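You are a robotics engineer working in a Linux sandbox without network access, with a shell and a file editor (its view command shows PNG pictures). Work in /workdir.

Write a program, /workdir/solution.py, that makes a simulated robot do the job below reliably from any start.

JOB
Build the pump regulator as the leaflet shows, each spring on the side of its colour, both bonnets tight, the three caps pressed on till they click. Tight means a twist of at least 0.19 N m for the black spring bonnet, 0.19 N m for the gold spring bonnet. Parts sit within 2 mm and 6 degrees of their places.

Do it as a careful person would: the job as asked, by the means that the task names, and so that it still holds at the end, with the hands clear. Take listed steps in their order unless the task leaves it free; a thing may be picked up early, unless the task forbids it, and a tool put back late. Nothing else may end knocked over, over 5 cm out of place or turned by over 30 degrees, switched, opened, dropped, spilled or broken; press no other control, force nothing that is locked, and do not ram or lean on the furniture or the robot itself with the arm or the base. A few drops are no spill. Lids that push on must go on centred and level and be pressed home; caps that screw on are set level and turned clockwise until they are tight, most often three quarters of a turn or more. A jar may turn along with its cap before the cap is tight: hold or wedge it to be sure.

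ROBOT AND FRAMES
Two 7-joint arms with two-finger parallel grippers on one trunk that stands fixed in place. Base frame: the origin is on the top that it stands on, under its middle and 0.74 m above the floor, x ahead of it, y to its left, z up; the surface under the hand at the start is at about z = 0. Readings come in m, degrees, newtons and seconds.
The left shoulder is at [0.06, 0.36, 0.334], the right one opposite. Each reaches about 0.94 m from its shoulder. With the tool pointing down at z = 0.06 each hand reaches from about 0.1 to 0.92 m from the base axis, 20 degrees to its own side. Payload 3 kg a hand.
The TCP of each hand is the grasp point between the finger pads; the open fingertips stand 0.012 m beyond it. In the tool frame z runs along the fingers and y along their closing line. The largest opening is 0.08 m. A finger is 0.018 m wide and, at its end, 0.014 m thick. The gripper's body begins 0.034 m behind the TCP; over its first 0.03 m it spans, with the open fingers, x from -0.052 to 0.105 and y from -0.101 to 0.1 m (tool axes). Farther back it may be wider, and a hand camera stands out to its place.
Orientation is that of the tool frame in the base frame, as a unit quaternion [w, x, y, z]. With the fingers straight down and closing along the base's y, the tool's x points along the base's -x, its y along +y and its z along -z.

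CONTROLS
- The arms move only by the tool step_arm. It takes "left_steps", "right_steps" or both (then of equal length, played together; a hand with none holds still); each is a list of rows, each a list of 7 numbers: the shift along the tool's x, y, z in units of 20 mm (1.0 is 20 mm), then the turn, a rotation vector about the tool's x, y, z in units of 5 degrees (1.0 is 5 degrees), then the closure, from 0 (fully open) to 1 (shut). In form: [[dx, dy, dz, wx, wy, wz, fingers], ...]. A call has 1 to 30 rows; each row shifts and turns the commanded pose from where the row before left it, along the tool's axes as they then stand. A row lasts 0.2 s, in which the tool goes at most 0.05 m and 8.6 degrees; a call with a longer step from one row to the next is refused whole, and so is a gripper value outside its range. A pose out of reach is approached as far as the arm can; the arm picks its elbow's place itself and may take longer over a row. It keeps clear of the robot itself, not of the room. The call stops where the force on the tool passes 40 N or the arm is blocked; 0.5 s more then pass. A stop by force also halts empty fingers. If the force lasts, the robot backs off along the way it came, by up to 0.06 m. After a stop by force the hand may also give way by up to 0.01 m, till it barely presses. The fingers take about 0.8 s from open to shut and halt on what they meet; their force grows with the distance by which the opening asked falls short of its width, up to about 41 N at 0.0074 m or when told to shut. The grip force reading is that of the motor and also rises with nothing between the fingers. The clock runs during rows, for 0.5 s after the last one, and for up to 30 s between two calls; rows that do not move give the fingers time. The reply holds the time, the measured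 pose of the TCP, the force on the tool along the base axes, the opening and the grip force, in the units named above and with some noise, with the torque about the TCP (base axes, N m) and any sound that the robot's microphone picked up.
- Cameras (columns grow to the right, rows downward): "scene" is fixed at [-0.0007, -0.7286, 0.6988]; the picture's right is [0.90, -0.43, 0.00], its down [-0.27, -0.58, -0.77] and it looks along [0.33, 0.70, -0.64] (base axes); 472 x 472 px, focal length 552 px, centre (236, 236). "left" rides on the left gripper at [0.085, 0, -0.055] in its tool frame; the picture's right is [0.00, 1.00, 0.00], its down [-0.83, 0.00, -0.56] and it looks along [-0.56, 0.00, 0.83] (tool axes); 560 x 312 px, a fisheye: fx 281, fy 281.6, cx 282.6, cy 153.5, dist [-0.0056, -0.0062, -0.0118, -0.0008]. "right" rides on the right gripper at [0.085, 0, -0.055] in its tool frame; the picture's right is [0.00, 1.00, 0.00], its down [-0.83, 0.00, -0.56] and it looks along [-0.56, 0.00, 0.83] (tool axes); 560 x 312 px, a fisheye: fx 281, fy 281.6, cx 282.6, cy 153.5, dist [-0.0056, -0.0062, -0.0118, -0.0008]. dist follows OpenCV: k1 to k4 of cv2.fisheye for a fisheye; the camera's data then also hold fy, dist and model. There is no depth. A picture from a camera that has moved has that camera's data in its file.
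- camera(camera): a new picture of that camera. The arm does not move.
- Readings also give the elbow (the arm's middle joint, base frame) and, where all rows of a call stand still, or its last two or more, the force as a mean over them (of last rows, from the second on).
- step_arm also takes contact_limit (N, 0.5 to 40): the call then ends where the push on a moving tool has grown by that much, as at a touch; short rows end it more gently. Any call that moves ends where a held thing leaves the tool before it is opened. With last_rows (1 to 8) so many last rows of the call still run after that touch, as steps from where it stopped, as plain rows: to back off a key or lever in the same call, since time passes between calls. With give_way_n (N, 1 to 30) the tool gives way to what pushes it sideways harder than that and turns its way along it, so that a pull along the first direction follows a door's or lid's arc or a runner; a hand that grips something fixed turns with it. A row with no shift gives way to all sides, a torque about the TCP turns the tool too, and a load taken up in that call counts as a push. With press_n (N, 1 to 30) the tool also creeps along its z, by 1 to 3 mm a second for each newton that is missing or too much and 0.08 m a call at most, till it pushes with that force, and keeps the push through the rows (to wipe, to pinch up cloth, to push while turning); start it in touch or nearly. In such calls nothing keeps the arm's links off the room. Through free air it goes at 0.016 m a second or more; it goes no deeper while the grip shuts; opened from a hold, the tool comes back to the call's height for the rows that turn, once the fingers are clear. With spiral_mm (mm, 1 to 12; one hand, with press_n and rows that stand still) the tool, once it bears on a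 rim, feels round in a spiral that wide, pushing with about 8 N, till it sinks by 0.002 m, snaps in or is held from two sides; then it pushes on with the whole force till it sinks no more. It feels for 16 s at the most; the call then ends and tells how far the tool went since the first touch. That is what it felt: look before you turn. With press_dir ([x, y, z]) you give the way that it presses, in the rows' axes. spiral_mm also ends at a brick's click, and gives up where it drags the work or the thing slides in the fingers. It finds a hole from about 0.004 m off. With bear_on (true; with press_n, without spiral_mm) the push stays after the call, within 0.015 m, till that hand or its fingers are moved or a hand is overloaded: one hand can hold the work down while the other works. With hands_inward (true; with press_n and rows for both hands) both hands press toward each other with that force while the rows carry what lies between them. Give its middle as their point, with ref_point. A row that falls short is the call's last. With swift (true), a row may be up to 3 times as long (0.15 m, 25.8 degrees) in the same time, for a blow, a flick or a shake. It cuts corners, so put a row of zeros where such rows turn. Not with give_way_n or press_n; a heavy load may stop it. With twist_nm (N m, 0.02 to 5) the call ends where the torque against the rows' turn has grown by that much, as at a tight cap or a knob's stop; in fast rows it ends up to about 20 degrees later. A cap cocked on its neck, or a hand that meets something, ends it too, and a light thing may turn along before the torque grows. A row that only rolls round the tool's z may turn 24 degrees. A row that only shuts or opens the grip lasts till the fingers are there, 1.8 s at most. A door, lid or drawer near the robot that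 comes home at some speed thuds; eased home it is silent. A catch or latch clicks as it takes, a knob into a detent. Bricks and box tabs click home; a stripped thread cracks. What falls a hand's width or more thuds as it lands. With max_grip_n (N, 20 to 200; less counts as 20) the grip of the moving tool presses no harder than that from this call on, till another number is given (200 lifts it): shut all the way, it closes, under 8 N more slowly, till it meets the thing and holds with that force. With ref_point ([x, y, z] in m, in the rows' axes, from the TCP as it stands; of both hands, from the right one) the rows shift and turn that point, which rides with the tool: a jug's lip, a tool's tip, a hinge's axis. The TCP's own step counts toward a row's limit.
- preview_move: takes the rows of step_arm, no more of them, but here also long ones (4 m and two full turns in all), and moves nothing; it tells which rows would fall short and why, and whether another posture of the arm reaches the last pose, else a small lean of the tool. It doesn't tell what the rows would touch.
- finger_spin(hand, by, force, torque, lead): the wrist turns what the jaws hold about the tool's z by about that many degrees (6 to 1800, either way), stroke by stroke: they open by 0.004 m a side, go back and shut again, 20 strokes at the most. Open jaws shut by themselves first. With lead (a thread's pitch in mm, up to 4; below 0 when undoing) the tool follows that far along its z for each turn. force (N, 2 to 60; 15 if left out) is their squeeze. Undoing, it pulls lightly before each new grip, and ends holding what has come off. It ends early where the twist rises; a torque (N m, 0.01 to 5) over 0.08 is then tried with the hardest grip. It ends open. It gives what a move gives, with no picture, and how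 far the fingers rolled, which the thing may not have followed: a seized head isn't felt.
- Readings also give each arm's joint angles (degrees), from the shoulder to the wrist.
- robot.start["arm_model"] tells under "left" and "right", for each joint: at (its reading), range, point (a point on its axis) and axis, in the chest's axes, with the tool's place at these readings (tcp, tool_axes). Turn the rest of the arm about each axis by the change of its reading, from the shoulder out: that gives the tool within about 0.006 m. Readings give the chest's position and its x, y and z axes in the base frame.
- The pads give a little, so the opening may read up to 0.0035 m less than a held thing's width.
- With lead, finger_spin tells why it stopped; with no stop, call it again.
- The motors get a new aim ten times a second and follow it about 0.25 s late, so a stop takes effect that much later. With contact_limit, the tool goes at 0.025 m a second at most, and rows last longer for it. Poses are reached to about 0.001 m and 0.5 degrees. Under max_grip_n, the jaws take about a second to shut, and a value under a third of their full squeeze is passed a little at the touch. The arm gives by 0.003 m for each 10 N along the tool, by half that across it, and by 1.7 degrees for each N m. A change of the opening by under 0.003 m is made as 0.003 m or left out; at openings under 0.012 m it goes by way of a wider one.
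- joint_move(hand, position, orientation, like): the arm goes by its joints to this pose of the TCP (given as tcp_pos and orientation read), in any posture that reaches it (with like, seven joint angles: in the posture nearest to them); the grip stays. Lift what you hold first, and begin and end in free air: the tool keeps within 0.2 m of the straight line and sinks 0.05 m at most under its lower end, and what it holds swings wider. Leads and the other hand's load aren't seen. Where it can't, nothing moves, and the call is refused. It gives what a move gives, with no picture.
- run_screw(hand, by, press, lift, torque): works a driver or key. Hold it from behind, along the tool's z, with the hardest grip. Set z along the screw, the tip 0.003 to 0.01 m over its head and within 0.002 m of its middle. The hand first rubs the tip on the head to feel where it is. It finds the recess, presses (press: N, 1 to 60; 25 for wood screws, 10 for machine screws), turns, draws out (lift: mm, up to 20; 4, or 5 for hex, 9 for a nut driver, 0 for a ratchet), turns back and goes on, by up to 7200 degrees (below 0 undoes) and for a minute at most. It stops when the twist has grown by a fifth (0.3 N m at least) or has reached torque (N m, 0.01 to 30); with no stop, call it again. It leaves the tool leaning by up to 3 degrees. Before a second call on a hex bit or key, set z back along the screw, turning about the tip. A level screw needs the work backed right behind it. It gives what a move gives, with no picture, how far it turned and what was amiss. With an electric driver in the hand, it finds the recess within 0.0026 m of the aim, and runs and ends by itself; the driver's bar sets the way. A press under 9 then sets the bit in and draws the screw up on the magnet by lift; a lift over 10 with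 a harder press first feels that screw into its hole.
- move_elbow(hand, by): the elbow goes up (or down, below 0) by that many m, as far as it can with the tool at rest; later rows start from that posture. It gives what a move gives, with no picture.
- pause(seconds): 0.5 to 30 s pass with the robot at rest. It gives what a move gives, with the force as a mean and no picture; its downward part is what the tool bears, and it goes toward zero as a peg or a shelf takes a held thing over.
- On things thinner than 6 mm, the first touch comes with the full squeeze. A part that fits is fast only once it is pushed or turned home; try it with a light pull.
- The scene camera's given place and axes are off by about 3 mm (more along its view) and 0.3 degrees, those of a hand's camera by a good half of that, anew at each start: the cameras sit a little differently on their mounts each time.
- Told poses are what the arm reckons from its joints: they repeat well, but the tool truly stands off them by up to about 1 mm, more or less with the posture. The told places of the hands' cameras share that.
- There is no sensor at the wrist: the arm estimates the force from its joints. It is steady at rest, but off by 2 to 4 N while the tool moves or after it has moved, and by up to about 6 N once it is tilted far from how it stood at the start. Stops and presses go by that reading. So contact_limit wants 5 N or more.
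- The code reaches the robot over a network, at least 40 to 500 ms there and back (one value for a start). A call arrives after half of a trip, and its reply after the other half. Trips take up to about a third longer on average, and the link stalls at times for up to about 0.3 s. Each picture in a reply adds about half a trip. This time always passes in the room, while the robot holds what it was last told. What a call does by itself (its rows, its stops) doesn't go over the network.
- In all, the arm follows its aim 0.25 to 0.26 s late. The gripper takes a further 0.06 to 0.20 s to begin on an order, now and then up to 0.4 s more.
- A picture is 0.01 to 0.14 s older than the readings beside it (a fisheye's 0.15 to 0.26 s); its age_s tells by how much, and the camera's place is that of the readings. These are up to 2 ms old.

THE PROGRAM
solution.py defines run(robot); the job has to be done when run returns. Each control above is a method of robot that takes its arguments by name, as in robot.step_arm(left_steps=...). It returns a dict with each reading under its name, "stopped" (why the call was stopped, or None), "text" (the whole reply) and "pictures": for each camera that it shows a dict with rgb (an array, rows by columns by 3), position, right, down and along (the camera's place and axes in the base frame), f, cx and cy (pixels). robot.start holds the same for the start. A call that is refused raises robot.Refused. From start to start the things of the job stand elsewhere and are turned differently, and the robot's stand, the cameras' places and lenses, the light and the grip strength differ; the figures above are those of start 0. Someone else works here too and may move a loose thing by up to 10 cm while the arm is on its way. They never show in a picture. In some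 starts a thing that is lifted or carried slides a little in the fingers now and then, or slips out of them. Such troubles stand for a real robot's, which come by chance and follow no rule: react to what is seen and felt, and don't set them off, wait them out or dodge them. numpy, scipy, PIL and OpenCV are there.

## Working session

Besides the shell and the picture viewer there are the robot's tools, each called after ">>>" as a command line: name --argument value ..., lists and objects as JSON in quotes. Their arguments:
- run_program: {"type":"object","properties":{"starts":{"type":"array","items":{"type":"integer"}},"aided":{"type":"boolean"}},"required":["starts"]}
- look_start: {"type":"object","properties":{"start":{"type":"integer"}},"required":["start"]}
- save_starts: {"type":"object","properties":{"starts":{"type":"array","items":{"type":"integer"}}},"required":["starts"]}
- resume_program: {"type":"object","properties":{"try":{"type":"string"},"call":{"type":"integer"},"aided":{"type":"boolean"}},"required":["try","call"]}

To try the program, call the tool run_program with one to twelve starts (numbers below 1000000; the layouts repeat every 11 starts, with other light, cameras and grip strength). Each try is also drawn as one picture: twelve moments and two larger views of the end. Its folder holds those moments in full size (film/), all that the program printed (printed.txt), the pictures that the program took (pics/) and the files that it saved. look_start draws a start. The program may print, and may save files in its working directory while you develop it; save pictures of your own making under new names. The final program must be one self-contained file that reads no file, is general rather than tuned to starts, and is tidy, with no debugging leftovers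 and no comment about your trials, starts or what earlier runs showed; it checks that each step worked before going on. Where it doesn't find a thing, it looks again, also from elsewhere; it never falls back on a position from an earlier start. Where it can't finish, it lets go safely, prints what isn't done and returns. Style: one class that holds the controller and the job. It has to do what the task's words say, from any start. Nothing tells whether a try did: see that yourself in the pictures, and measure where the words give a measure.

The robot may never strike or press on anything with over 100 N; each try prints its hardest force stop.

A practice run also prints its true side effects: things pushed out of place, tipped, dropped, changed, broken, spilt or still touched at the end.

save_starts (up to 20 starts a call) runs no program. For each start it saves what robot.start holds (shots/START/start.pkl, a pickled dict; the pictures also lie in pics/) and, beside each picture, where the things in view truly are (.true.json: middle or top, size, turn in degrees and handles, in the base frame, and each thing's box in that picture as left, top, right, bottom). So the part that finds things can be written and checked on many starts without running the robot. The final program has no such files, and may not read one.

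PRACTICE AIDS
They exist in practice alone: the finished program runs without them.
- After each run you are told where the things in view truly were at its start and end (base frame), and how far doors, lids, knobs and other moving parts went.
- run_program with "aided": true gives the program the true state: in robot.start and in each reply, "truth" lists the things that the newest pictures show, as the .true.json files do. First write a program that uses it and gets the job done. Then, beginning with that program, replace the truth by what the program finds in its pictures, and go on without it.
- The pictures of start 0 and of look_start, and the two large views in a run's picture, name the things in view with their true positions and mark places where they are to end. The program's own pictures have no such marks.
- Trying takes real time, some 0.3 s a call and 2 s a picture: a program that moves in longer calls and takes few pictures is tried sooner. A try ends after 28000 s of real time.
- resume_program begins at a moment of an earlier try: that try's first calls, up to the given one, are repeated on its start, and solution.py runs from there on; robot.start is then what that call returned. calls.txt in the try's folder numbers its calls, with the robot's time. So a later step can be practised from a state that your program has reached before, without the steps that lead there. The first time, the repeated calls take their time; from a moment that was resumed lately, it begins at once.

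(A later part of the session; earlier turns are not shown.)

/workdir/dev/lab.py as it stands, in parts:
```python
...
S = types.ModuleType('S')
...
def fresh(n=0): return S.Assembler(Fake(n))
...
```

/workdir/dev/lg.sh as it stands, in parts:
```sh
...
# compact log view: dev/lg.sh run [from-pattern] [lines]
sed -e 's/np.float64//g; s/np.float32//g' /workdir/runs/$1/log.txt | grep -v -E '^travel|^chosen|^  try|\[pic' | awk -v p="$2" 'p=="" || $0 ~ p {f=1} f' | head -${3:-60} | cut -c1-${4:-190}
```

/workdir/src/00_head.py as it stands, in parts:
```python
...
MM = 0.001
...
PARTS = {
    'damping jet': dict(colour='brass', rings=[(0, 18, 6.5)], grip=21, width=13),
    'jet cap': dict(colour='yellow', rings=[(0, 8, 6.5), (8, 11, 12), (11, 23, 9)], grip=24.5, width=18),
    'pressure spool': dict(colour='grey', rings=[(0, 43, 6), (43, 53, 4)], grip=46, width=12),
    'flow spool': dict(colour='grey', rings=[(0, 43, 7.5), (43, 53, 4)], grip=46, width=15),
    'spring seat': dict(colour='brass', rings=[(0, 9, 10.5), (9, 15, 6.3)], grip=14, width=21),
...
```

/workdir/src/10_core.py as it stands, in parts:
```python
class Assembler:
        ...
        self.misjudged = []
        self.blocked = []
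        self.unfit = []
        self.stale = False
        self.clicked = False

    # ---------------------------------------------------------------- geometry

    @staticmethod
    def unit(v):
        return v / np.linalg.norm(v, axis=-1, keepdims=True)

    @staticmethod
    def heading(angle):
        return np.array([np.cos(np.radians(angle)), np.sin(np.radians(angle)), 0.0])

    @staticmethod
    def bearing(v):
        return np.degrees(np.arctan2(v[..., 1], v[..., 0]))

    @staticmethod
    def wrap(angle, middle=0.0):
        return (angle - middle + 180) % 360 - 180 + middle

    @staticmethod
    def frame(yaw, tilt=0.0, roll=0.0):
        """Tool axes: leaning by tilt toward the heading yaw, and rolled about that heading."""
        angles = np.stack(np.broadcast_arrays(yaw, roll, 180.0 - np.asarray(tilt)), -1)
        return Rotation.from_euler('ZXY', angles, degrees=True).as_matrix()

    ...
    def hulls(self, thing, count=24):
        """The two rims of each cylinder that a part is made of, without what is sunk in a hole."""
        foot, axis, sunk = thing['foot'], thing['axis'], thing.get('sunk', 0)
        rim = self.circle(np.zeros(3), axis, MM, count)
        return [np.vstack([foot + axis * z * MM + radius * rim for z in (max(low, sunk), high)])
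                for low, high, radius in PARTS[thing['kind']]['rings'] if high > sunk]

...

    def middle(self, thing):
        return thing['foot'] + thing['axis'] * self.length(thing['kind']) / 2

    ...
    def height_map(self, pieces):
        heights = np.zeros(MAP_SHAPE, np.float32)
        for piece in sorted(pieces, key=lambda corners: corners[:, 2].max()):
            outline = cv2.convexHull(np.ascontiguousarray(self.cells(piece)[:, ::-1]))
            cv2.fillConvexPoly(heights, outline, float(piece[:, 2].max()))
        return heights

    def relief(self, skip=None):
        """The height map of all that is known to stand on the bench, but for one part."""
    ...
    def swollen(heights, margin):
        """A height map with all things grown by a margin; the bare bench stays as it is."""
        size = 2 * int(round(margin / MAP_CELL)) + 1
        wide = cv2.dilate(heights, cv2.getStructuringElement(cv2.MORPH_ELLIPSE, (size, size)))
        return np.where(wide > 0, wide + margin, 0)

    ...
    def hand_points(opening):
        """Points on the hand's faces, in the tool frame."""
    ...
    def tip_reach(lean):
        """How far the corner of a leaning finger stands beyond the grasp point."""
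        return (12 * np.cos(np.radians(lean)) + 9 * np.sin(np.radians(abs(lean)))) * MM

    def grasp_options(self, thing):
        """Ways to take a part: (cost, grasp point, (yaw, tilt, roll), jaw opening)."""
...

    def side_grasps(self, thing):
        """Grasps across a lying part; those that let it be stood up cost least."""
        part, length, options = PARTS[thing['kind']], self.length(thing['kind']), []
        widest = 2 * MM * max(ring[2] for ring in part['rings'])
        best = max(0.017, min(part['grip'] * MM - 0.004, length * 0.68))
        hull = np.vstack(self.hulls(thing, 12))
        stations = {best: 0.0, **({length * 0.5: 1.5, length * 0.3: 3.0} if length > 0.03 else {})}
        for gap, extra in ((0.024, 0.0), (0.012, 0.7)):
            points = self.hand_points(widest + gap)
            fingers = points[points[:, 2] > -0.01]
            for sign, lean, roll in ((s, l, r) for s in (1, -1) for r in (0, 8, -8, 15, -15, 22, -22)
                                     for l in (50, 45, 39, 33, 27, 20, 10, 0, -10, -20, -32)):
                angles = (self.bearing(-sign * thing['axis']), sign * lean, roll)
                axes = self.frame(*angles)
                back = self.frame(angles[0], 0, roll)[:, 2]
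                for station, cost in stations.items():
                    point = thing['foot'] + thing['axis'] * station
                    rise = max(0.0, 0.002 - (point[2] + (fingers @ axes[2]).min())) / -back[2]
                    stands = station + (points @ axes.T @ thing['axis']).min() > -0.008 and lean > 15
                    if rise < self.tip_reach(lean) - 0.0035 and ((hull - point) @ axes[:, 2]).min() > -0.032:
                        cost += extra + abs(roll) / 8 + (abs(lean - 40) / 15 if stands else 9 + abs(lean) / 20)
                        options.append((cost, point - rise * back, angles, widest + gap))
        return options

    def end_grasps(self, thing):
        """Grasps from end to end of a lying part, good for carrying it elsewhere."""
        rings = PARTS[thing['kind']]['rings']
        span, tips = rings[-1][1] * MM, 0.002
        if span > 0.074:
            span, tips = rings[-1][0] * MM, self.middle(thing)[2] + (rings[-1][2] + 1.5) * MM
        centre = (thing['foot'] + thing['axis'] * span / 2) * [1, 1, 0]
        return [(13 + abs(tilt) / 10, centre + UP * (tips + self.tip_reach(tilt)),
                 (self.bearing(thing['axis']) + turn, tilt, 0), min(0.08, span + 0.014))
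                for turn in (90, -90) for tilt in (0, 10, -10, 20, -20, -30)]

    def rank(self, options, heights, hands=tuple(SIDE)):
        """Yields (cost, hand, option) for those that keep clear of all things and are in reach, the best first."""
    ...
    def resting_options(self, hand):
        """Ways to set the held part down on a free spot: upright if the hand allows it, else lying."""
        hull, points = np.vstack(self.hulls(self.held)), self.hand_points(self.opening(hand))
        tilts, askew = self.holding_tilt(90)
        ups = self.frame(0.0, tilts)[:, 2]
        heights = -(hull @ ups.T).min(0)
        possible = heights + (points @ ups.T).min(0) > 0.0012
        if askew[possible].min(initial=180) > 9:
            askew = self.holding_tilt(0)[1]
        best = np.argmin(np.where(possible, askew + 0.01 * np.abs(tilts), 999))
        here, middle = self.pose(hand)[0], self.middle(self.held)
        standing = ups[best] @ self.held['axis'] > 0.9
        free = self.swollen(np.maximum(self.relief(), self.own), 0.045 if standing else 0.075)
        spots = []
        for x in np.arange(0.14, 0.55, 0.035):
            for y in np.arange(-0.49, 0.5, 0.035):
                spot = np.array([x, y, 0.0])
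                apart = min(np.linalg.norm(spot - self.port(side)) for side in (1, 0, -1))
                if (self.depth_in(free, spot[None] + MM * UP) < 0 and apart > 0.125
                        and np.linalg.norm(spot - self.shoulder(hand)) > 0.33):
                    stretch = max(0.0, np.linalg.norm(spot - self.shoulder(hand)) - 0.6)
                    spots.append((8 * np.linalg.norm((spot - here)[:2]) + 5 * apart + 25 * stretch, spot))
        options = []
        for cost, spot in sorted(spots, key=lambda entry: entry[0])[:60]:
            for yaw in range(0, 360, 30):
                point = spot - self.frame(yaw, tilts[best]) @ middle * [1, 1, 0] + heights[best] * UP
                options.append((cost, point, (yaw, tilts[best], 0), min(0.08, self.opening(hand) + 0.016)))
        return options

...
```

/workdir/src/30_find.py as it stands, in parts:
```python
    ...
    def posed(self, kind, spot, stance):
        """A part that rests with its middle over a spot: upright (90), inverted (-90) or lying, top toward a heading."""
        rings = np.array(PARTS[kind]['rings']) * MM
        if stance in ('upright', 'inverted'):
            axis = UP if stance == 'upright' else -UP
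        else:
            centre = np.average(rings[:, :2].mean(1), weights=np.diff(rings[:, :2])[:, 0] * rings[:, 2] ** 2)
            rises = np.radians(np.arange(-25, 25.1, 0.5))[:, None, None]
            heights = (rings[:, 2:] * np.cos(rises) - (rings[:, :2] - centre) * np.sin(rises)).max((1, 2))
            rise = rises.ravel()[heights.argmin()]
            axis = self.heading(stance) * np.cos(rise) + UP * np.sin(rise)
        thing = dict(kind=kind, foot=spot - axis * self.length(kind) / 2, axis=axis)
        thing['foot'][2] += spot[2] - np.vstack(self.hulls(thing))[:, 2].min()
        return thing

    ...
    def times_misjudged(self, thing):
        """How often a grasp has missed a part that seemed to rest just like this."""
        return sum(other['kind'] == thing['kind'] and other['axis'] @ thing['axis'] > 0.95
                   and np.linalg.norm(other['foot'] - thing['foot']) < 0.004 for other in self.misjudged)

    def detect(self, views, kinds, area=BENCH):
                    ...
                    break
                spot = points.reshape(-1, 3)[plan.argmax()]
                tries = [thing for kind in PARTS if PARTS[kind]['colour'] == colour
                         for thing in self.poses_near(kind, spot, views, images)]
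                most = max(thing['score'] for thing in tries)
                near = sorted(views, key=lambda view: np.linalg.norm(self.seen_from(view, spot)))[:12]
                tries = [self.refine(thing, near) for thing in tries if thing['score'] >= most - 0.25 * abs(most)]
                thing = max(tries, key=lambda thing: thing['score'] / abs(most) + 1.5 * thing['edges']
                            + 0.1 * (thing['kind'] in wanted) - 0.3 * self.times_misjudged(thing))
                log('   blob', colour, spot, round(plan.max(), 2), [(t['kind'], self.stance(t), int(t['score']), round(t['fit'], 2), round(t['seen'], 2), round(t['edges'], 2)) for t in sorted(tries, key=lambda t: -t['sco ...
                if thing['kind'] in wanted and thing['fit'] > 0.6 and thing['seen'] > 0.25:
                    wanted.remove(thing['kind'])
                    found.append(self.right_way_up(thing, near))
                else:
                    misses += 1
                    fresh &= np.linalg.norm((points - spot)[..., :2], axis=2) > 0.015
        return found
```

```bash
cd /workdir; sed -e 's/np.float64//g' runs/024_start3/log.txt | awk '/=====/{f=0} /^RECOVER spring seat/{f=1} f' | grep -E 'truth spring seat|confirm|flip|blob' | cut -c1-260 | head -12; python3 - <<'E'
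def sub(path, old, new):
    s = open(path).read()
    assert s.count(old) == 1, (path, old, s.count(old))
    open(path, 'w').write(s.replace(old, new))
h, c, f, j = 'src/00_head.py', 'src/10_core.py', 'src/30_find.py', 'src/40_job.py'
s = open(c).read()
a, b = s.index("    def side_grasps("), s.index("    def end_grasps(")
s = s[:a] + '''    def side_grasps(self, thing):
        """Grasps across a lying part; those that let it be stood up cost least."""
        part, length, axis, options = PARTS[thing['kind']], self.length(thing['kind']), thing['axis'], []
        widest = 2 * MM * max(ring[2] for ring in part['rings'])
        best = max(0.017, min(part['grip'] * MM - 0.004, length * 0.68))
        hull = np.vstack(self.hulls(thing, 12))
        stations = {best: 0.0, **({length * 0.5: 1.5, length * 0.3: 3.0} if length > 0.03 else {})}
        slants = np.radians(self.safe_slant(thing['kind']) - 1) * np.array([[0.0], [0.5], [1.0]])
        for gap, extra in ((0.024, 0.0), (0.012, 0.7)):
            points = self.hand_points(widest + gap)
            fingers = points[points[:, 2] > -0.01]
            for sign, lean, roll in ((s, l, r) for s in (1, -1) for r in (0, 8, -8, 15, -15, 22, -22)
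                                     for l in (50, 45, 39, 33, 27, 20, 10, 0, -10, -20, -32)):
                angles = (self.bearing(-sign * axis), sign * lean, roll)
                axes, back = self.frame(*angles), self.frame(angles[0], 0, roll)[:, 2]
                ups = np.cos(slants) * axis + np.sin(slants) * self.unit(axis * (axes[:, 2] @ axis) - axes[:, 2])
                lowest = (points @ (ups @ axes).T).min(0)
                for station, cost in stations.items():
                    point = thing['foot'] + axis * station
                    rise = max(0.0, 0.002 - (point[2] + (fingers @ axes[2]).min())) / -back[2]
                    point = point - rise * back
                    if rise < self.tip_reach(lean) - 0.0035 and ((hull - point) @ axes[:, 2]).min() > -0.032:
                        stands = lowest - ((hull - point) @ ups.T).min(0) > 0.002
                        cost += 1.2 * stands.argmax() + abs(lean - 40) / 15 if stands.any() and lean > 15 else 10 + abs(lean) / 20
                        options.append((cost + extra + abs(roll) / 8, point, angles, widest + gap))
        return options

''' + s[b:]
open(c, 'w').write(s)
sub(c, """    def middle(self, thing):""", """    @staticmethod
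    def balance(kind):
        \"\"\"The height of a part's centre of mass over its foot.\"\"\"
        low, high, radius = np.transpose(PARTS[kind]['rings'])
        return np.average((low + high) / 2, weights=(high - low) * radius ** 2) * MM

    def safe_slant(self, kind):
        \"\"\"By how many degrees a part may lean when it is let go, and still come to stand.\"\"\"
        return min(17.5, 0.7 * np.degrees(np.arctan(PARTS[kind]['rings'][0][2] * MM / self.balance(kind))))

    def middle(self, thing):""")
sub(c, "if askew[possible].min(initial=180) > 9:", "if askew[possible].min(initial=180) > self.safe_slant(self.held['kind']):")
sub(f, """            centre = np.average(rings[:, :2].mean(1), weights=np.diff(rings[:, :2])[:, 0] * rings[:, 2] ** 2)
""", "")
sub(f, "(rings[:, :2] - centre) * np.sin(rises))", "(rings[:, :2] - self.balance(kind)) * np.sin(rises))")
E
cd dev; cat > t_stand.py <<'E'
from lab import *
a = fresh(0)
for kind in S.PARTS:
    th = a.posed(kind, np.array([0.4, -0.2, 0]), 20)
    t0 = time.time(); opts = a.grasp_options(th); t1 = time.time()
    maps = [a.swollen(a.relief(), m) for m in S.MARGINS]
    out = []
    for cost, hand, o in a.rank(opts, a.relief()):
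        at, tool = o[1], a.frame(*o[2])
        a.held = dict(kind=kind, foot=(th['foot'] - at) @ tool, axis=th['axis'] @ tool)
        a.now = dict(a.now); a.now[hand + '_grip_width'] = S.PARTS[kind]['width'] * MM
        a.body = dict(centre=np.array([.32, .2, 0]), yaw=0.)
        r = a.resting_options(hand)[0]
        ax = a.frame(*r[2]) @ a.held['axis']
        out.append('%.1f/%.1f %s -> tilt %.0f askew %.0f' % (cost, o[0], np.round(o[2][1:]), r[2][1], np.degrees(np.arccos(ax[2]))))
        a.held = None; a.body = None
        if len(out) == 3: break
    print(kind[:14], 'rise %.0f' % np.degrees(np.arcsin(th['axis'][2])), 'safe %.0f' % a.safe_slant(kind), '%.2fs' % (t1 - t0), ' | '.join(out))
E
python3 t_stand.py
```

```text
   blob brass [ 0.4964 -0.3126  0.    ] 0.9 [('spring seat', 'upright', 1662, (0.89), (0.93), 0.59), ('spring seat', 'inverted', 1446, (0.75), (0.93), 0.47), ('spring seat', 'lying', 1425, (0.81), (0.93), 0.46), ('spring seat', 'lying', 1323, (0.76), (0.93), 0
   flip 0.59 0.47
         truth spring seat inverted [ 0.203  -0.2014  0.0075] err [ 1.   0.6 -0.5] tilt 0 age 0
         truth spring seat upright [ 0.4967 -0.3124  0.0075] err [-0.3  0.6 -0.5] tilt 0 age 0
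   confirm spring seat fit 0.97 seen 0.97 edges 0.84 [-0.6 -0.2  0. ]
         truth spring seat upright [ 0.4961 -0.3125  0.0075] err [-0.9  0.5 -0.5] tilt 0 age 0
   flip 0.84 0.83
   confirm spring seat fit 0.97 seen 0.97 edges 0.8 [-0.2  0.   0. ]
         truth spring seat upright [ 0.4959 -0.3125  0.0075] err [-1.1  0.5 -0.5] tilt 0 age 0
   flip 0.8 0.51
damping jet rise 0 safe 18 0.04s 5.5/1.7 [33  0] -> tilt -53 askew 4 | 5.5/1.7 [33  0] -> tilt -53 askew 4 | 5.7/1.9 [-50   0] -> tilt 36 askew 4
jet cap rise -14 safe 18 0.04s 13.9/10.0 [0 0] -> tilt -14 askew 90 | 13.9/10.0 [0 0] -> tilt 14 askew 90 | 14.2/10.0 [0 0] -> tilt -14 askew 90
pressure spool rise 0 safe 10 0.05s 4.2/0.3 [-45   0] -> tilt 45 askew 0 | 4.2/0.3 [-45   0] -> tilt 45 askew 0 | 4.3/0.5 [33  0] -> tilt -57 askew nan
flow spool rise 0 safe 13 0.05s 4.2/0.3 [-45   0] -> tilt 45 askew 0 | 4.2/0.3 [-45   0] -> tilt 45 askew 0 | 4.3/0.5 [33  0] -> tilt -57 askew nan
spring seat rise 0 safe 18 0.04s 5.5/1.7 [33  0] -> tilt -53 askew 4 | 5.5/1.7 [33  0] -> tilt -53 askew 4 | 5.7/1.9 [-50   0] -> tilt 36 askew 4
red regulator  rise 0 safe 18 0.05s 4.3/0.5 [33  0] -> tilt -57 askew nan | 4.3/0.5 [33  0] -> tilt -57 askew nan | 5.0/1.2 [33  0] -> tilt -57 askew nan
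green regulato rise 0 safe 18 0.05s 4.3/0.5 [33  0] -> tilt -57 askew nan | 4.3/0.5 [33  0] -> tilt -57 askew nan | 5.0/1.2 [33  0] -> tilt -57 askew nan
spring guide rise 19 safe 18 0.04s 3.9/0.1 [-39   0] -> tilt 32 askew 0 | 3.9/0.1 [-39   0] -> tilt 32 askew 0 | 4.2/0.3 [-45   0] -> tilt 26 askew 0
black spring b rise 1 safe 16 0.05s 3.9/0.1 [-39   0] -> tilt 50 askew 0 | 3.9/0.1 [-39   0] -> tilt 50 askew 0 | 4.2/0.3 [-45   0] -> tilt 44 askew 0
gold spring bo rise 1 safe 18 0.05s 3.9/0.1 [-39   0] -> tilt 50 askew 0 | 3.9/0.1 [-39   0] -> tilt 50 askew 0 | 4.2/0.3 [-45   0] -> tilt 44 askew 0
red tamper cap rise 0 safe 18 0.04s 5.5/1.7 [33  0] -> tilt -53 askew 4 | 5.5/1.7 [33  0] -> tilt -53 askew 4 | 5.7/1.9 [-50   0] -> tilt 36 askew 4
green tamper c rise 0 safe 18 0.04s 5.5/1.7 [33  0] -> tilt -53 askew 4 | 5.5/1.7 [33  0] -> tilt -53 askew 4 | 5.7/1.9 [-50   0] -> tilt 36 askew 4/workdir/dev/t_stand.py:15: RuntimeWarning: invalid value encountered in arccos
  out.append('%.1f/%.1f %s -> tilt %.0f askew %.0f' % (cost, o[0], np.round(o[2][1:]), r[2][1], np.degrees(np.arccos(ax[2]))))
```

```bash
cd /workdir; python3 - <<'E'
def sub(path, old, new):
    s = open(path).read()
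    assert s.count(old) == 1, (path, old, s.count(old))
    open(path, 'w').write(s.replace(old, new))
h, c, f, j = 'src/00_head.py', 'src/10_core.py', 'src/30_find.py', 'src/40_job.py'
sub(c, "if length > 0.03 else {})}", "if length > 0.03 else {length + 0.003: 1.5})}")
sub(f, "+ 0.1 * (thing['kind'] in wanted) - 0.3 * self.times_misjudged(thing))", "+ 0.1 * (thing['kind'] in wanted) + 0.07 * thing['axis'][2] - 0.3 * self.times_misjudged(thing))")
E
grep -E "blob brass" runs/024_start3/log.txt | head -6 | sed -e 's/np.float64//g; s/np.float32//g' | cut -c1-250; cd dev; python3 t_stand.py 2>/dev/null| grep -E 'jet|seat|tamper'
```

```text
   blob brass [0.094 0.174 0.   ] 0.95 [('gold spring bonnet', 'lying', 31014, (0.95), (0.61), 0.58), ('gold spring bonnet', 'lying', 29635, (0.88), (0.64), 0.51)]
   blob brass [0.228 0.122 0.   ] 0.93 [('spring seat', 'upright', 3846, (0.84), (0.47), 0.6), ('spring seat', 'lying', 3697, (0.8), (0.6), 0.51), ('spring seat', 'inverted', 3527, (0.75), (0.47), 0.53), ('spring seat', 'lying', 3391, (0.76), (0.46),
   blob brass [ 0.202 -0.202  0.   ] 0.91 [('spring seat', 'lying', 2422, (0.82), (0.55), 0.62), ('spring seat', 'inverted', 2406, (0.77), (0.55), 0.7), ('spring seat', 'lying', 2372, (0.81), (0.55), 0.62), ('spring seat', 'upright', 2342, (0.71), (0
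   blob brass [0.154 0.018 0.   ] 0.71 [('damping jet', 'upright', 1396, (0.78), (0.66), 0.77)]
   blob brass [0.4204 0.3867 0.    ] 0.78 [('damping jet', 'lying', 999, (0.87), (0.91), 0.69)]
   blob brass [ 0.4964 -0.3126  0.    ] 0.9 [('spring seat', 'upright', 1662, (0.89), (0.93), 0.59), ('spring seat', 'inverted', 1446, (0.75), (0.93), 0.47), ('spring seat', 'lying', 1425, (0.81), (0.93), 0.46), ('spring seat', 'lying', 1323, (0.76),
damping jet rise 0 safe 18 0.04s 5.5/1.7 [33  0] -> tilt -53 askew 4 | 5.5/1.7 [33  0] -> tilt -53 askew 4 | 5.7/1.9 [-50   0] -> tilt 36 askew 4
jet cap rise -14 safe 18 0.04s 8.2/4.4 [33  0] -> tilt -60 askew 10 | 8.2/4.4 [33  0] -> tilt -60 askew 10 | 8.4/4.6 [-50   0] -> tilt 40 askew 14
spring seat rise 0 safe 18 0.04s 5.5/1.7 [33  0] -> tilt -53 askew 4 | 5.5/1.7 [33  0] -> tilt -53 askew 4 | 5.7/1.9 [-50   0] -> tilt 36 askew 4
red tamper cap rise 0 safe 18 0.04s 5.5/1.7 [33  0] -> tilt -53 askew 4 | 5.5/1.7 [33  0] -> tilt -53 askew 4 | 5.7/1.9 [-50   0] -> tilt 36 askew 4
green tamper c rise 0 safe 18 0.04s 5.5/1.7 [33  0] -> tilt -53 askew 4 | 5.5/1.7 [33  0] -> tilt -53 askew 4 | 5.7/1.9 [-50   0] -> tilt 36 askew 4
```

```bash
cd /workdir && ls && wc -l src/*.py && cat build.sh && cat src/00_head.py
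```

```text
__pycache__
build.sh
dev
pics
runs
shots
solution.py
src
src_v1
start0
    79 src/00_head.py
   550 src/10_core.py
   205 src/20_see.py
   282 src/30_find.py
   455 src/40_job.py
    34 src/99_dev.py
    15 src/exp1.py
    33 src/exp2.py
    24 src/exp3.py
    22 src/exp4.py
    23 src/exp5.py
    51 src/exp6.py
   162 src/proto.py
  1935 total
#!/bin/bash
# dev build: numbered sources plus optional experiment file
cd /workdir; cat $(ls src/[0-9]*.py) "$@" > solution.py; python3 -m py_compile solution.py
"""Builds the pump regulator with a two-armed robot."""
from collections import namedtuple

import cv2
import numpy as np
from scipy.spatial.transform import Rotation

MM = 0.001
UP = np.array([0.0, 0.0, 1.0])
ORIGIN = dict(centre=np.zeros(3), yaw=0.0)
SIDE = {'left': 1, 'right': -1}

# Parts are turned shapes: (from, to, radius) along the axis, in mm from the foot.
# 'grip' is the height of the grasp point over the foot, 'width' what the jaws then hold.
PARTS = {
    'damping jet': dict(colour='brass', rings=[(0, 18, 6.5)], grip=21, width=13),
    'jet cap': dict(colour='yellow', rings=[(0, 8, 6.5), (8, 11, 12), (11, 23, 9)], grip=24.5, width=18),
    'pressure spool': dict(colour='grey', rings=[(0, 43, 6), (43, 53, 4)], grip=46, width=12),
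    'flow spool': dict(colour='grey', rings=[(0, 43, 7.5), (43, 53, 4)], grip=46, width=15),
    'spring seat': dict(colour='brass', rings=[(0, 9, 10.5), (9, 15, 6.3)], grip=14, width=21),
    'red regulator spring': dict(colour='red', rings=[(0, 36, 10)], grip=30, width=20),
    'green regulator spring': dict(colour='green', rings=[(0, 36, 10)], grip=30, width=20),
    'spring guide': dict(colour='grey', rings=[(0, 12, 6.3), (12, 21, 10.5)], grip=25, width=21),
    'black spring bonnet': dict(colour='grey', rings=[(0, 47, 16.5), (47, 73, 17.5), (73, 84, 6)], grip=64, width=35),
    'gold spring bonnet': dict(colour='brass', rings=[(0, 47, 18.5), (47, 73, 19.5), (73, 84, 8)], grip=64, width=39),
    'red tamper cap': dict(colour='red', rings=[(0, 18, 10.5)], grip=17, width=21),
    'green tamper cap': dict(colour='green', rings=[(0, 18, 12.5)], grip=17, width=25),
}

# The leaflet's steps: the part, its port (1 red, 0 middle, -1 green), how it is fitted, and four heights of its foot
# in mm: where it meets what it goes into, where it is surely in, how low the hand may bring it, and where it ends.
Step = namedtuple('Step', 'kind side fitting rim inside low rest')
STEPS = [Step('damping jet', 0, 'sunk', 68, 63.5, 60, 39),
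         Step('jet cap', 0, 'snapped', 68, 65, 56, 59),
         Step('pressure spool', 1, 'sunk', 78, 51, 47, 35),
         Step('flow spool', -1, 'sunk', 78, 51, 47, 35),
         Step('spring seat', 1, 'laid', 88, 82.5, 75, 78),
         Step('spring seat', -1, 'laid', 88, 82.5, 75, 78),
         Step('red regulator spring', 1, 'laid', 93, 90.2, 84, 87),
         Step('green regulator spring', -1, 'laid', 93, 90.2, 84, 87),
         Step('spring guide', 1, 'laid', 123, 116.5, 108, 111),
         Step('spring guide', -1, 'laid', 123, 116.5, 108, 111),
         Step('black spring bonnet', 1, 'screwed', 132, 81, 70, 67),
         Step('gold spring bonnet', -1, 'screwed', 132, 81, 70, 67),
         Step('red tamper cap', 1, 'snapped', 151, 144.5, 136, 139),
         Step('green tamper cap', -1, 'snapped', 151, 144.5, 136, 139)]
# How far, in mm, the parts that have to be made fast stand over their places before that.
STANDOFF = {'snapped': 2, 'screwed': 6}
# The twist, in N m, to which the bonnets are run down; their pitch in mm; the least turn, in degrees, that seats one.
TWIST, PITCH, LEAST_TURN = 0.3, 1.5, 900

# Stations of the left hand (x, y, z, yaw); the right one mirrors them. It looks at the bench from those of SURVEY.
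READY, PARKED = (0.44, 0.44, 0.36, 0), (0.15, 0.83, 0.38, 45)
SURVEY = [(0.39, 0.42, 0.27, 0), (0.33, 0.24, 0.21, 70), (0.36, 0.12, 0.27, 0), (0.27, 0.13, 0.21, -90),
          (0.27, 0.13, 0.21, -160), (0.34, 0.12, 0.27, -175), (0.4, 0.42, 0.27, -175), (0.38, 0.4, 0.21, -90)]
# Where each hand looks at the body from: the port, the height and the yaw.
CLOSE_UPS = [(0, 0.135, -175), (0, 0.135, -90), (1, 0.15, 0), (-1, 0.15, 0)]

# The hand as prisms, in mm in the tool frame: half the width along y, and the outline in x and z.
HAND = [(103, [(-21, -34), (21, -34), (32, -95), (32, -112), (-32, -112), (-32, -95)]),
        (19, [(-28, -43), (-53, -43), (-53, -83), (-28, -83)]),
        (8, [(28, -86), (76, -65), (80, -74), (30, -97)]),
        (18, [(95, -48), (110, -70), (90, -84), (75, -62)]),
        (46, [(-46, -112), (46, -112), (46, -200), (-46, -200)])]

# The part of the bench that is searched, in x and y.
BENCH = ((-0.04, 0.66), (-0.55, 0.64))
# The height map of the bench: its corner, its cell and its size in cells.
MAP_CORNER, MAP_CELL, MAP_SHAPE = np.array([-0.25, -0.95]), 0.002, (600, 950)
MARGINS = (0.002, 0.004, 0.007, 0.011, 0.016)


# Colours as (red - green, green - blue) over brightness, in a picture balanced on the bench's own colour.
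COLOURS = {'grey': (-0.075, -0.245), 'brass': (0.17, 0.34), 'yellow': (0.01, 0.72), 'red': (1.1, -0.13),
           'green': (-0.87, 0.43), 'blue': (-0.32, -0.93)}
# From how strong a tint on a pixel counts as showing a colour; blue is told from grey by its strength.
FAINTEST = {'grey': 0.078, 'brass': 0.19, 'yellow': 0.22, 'red': 0.22, 'green': 0.22}
# Fisheye pictures are redrawn as those of a pinhole camera with this size and focal length.
VIEW_SIZE, VIEW_FOCUS = np.array([800, 400]), 300.0
```

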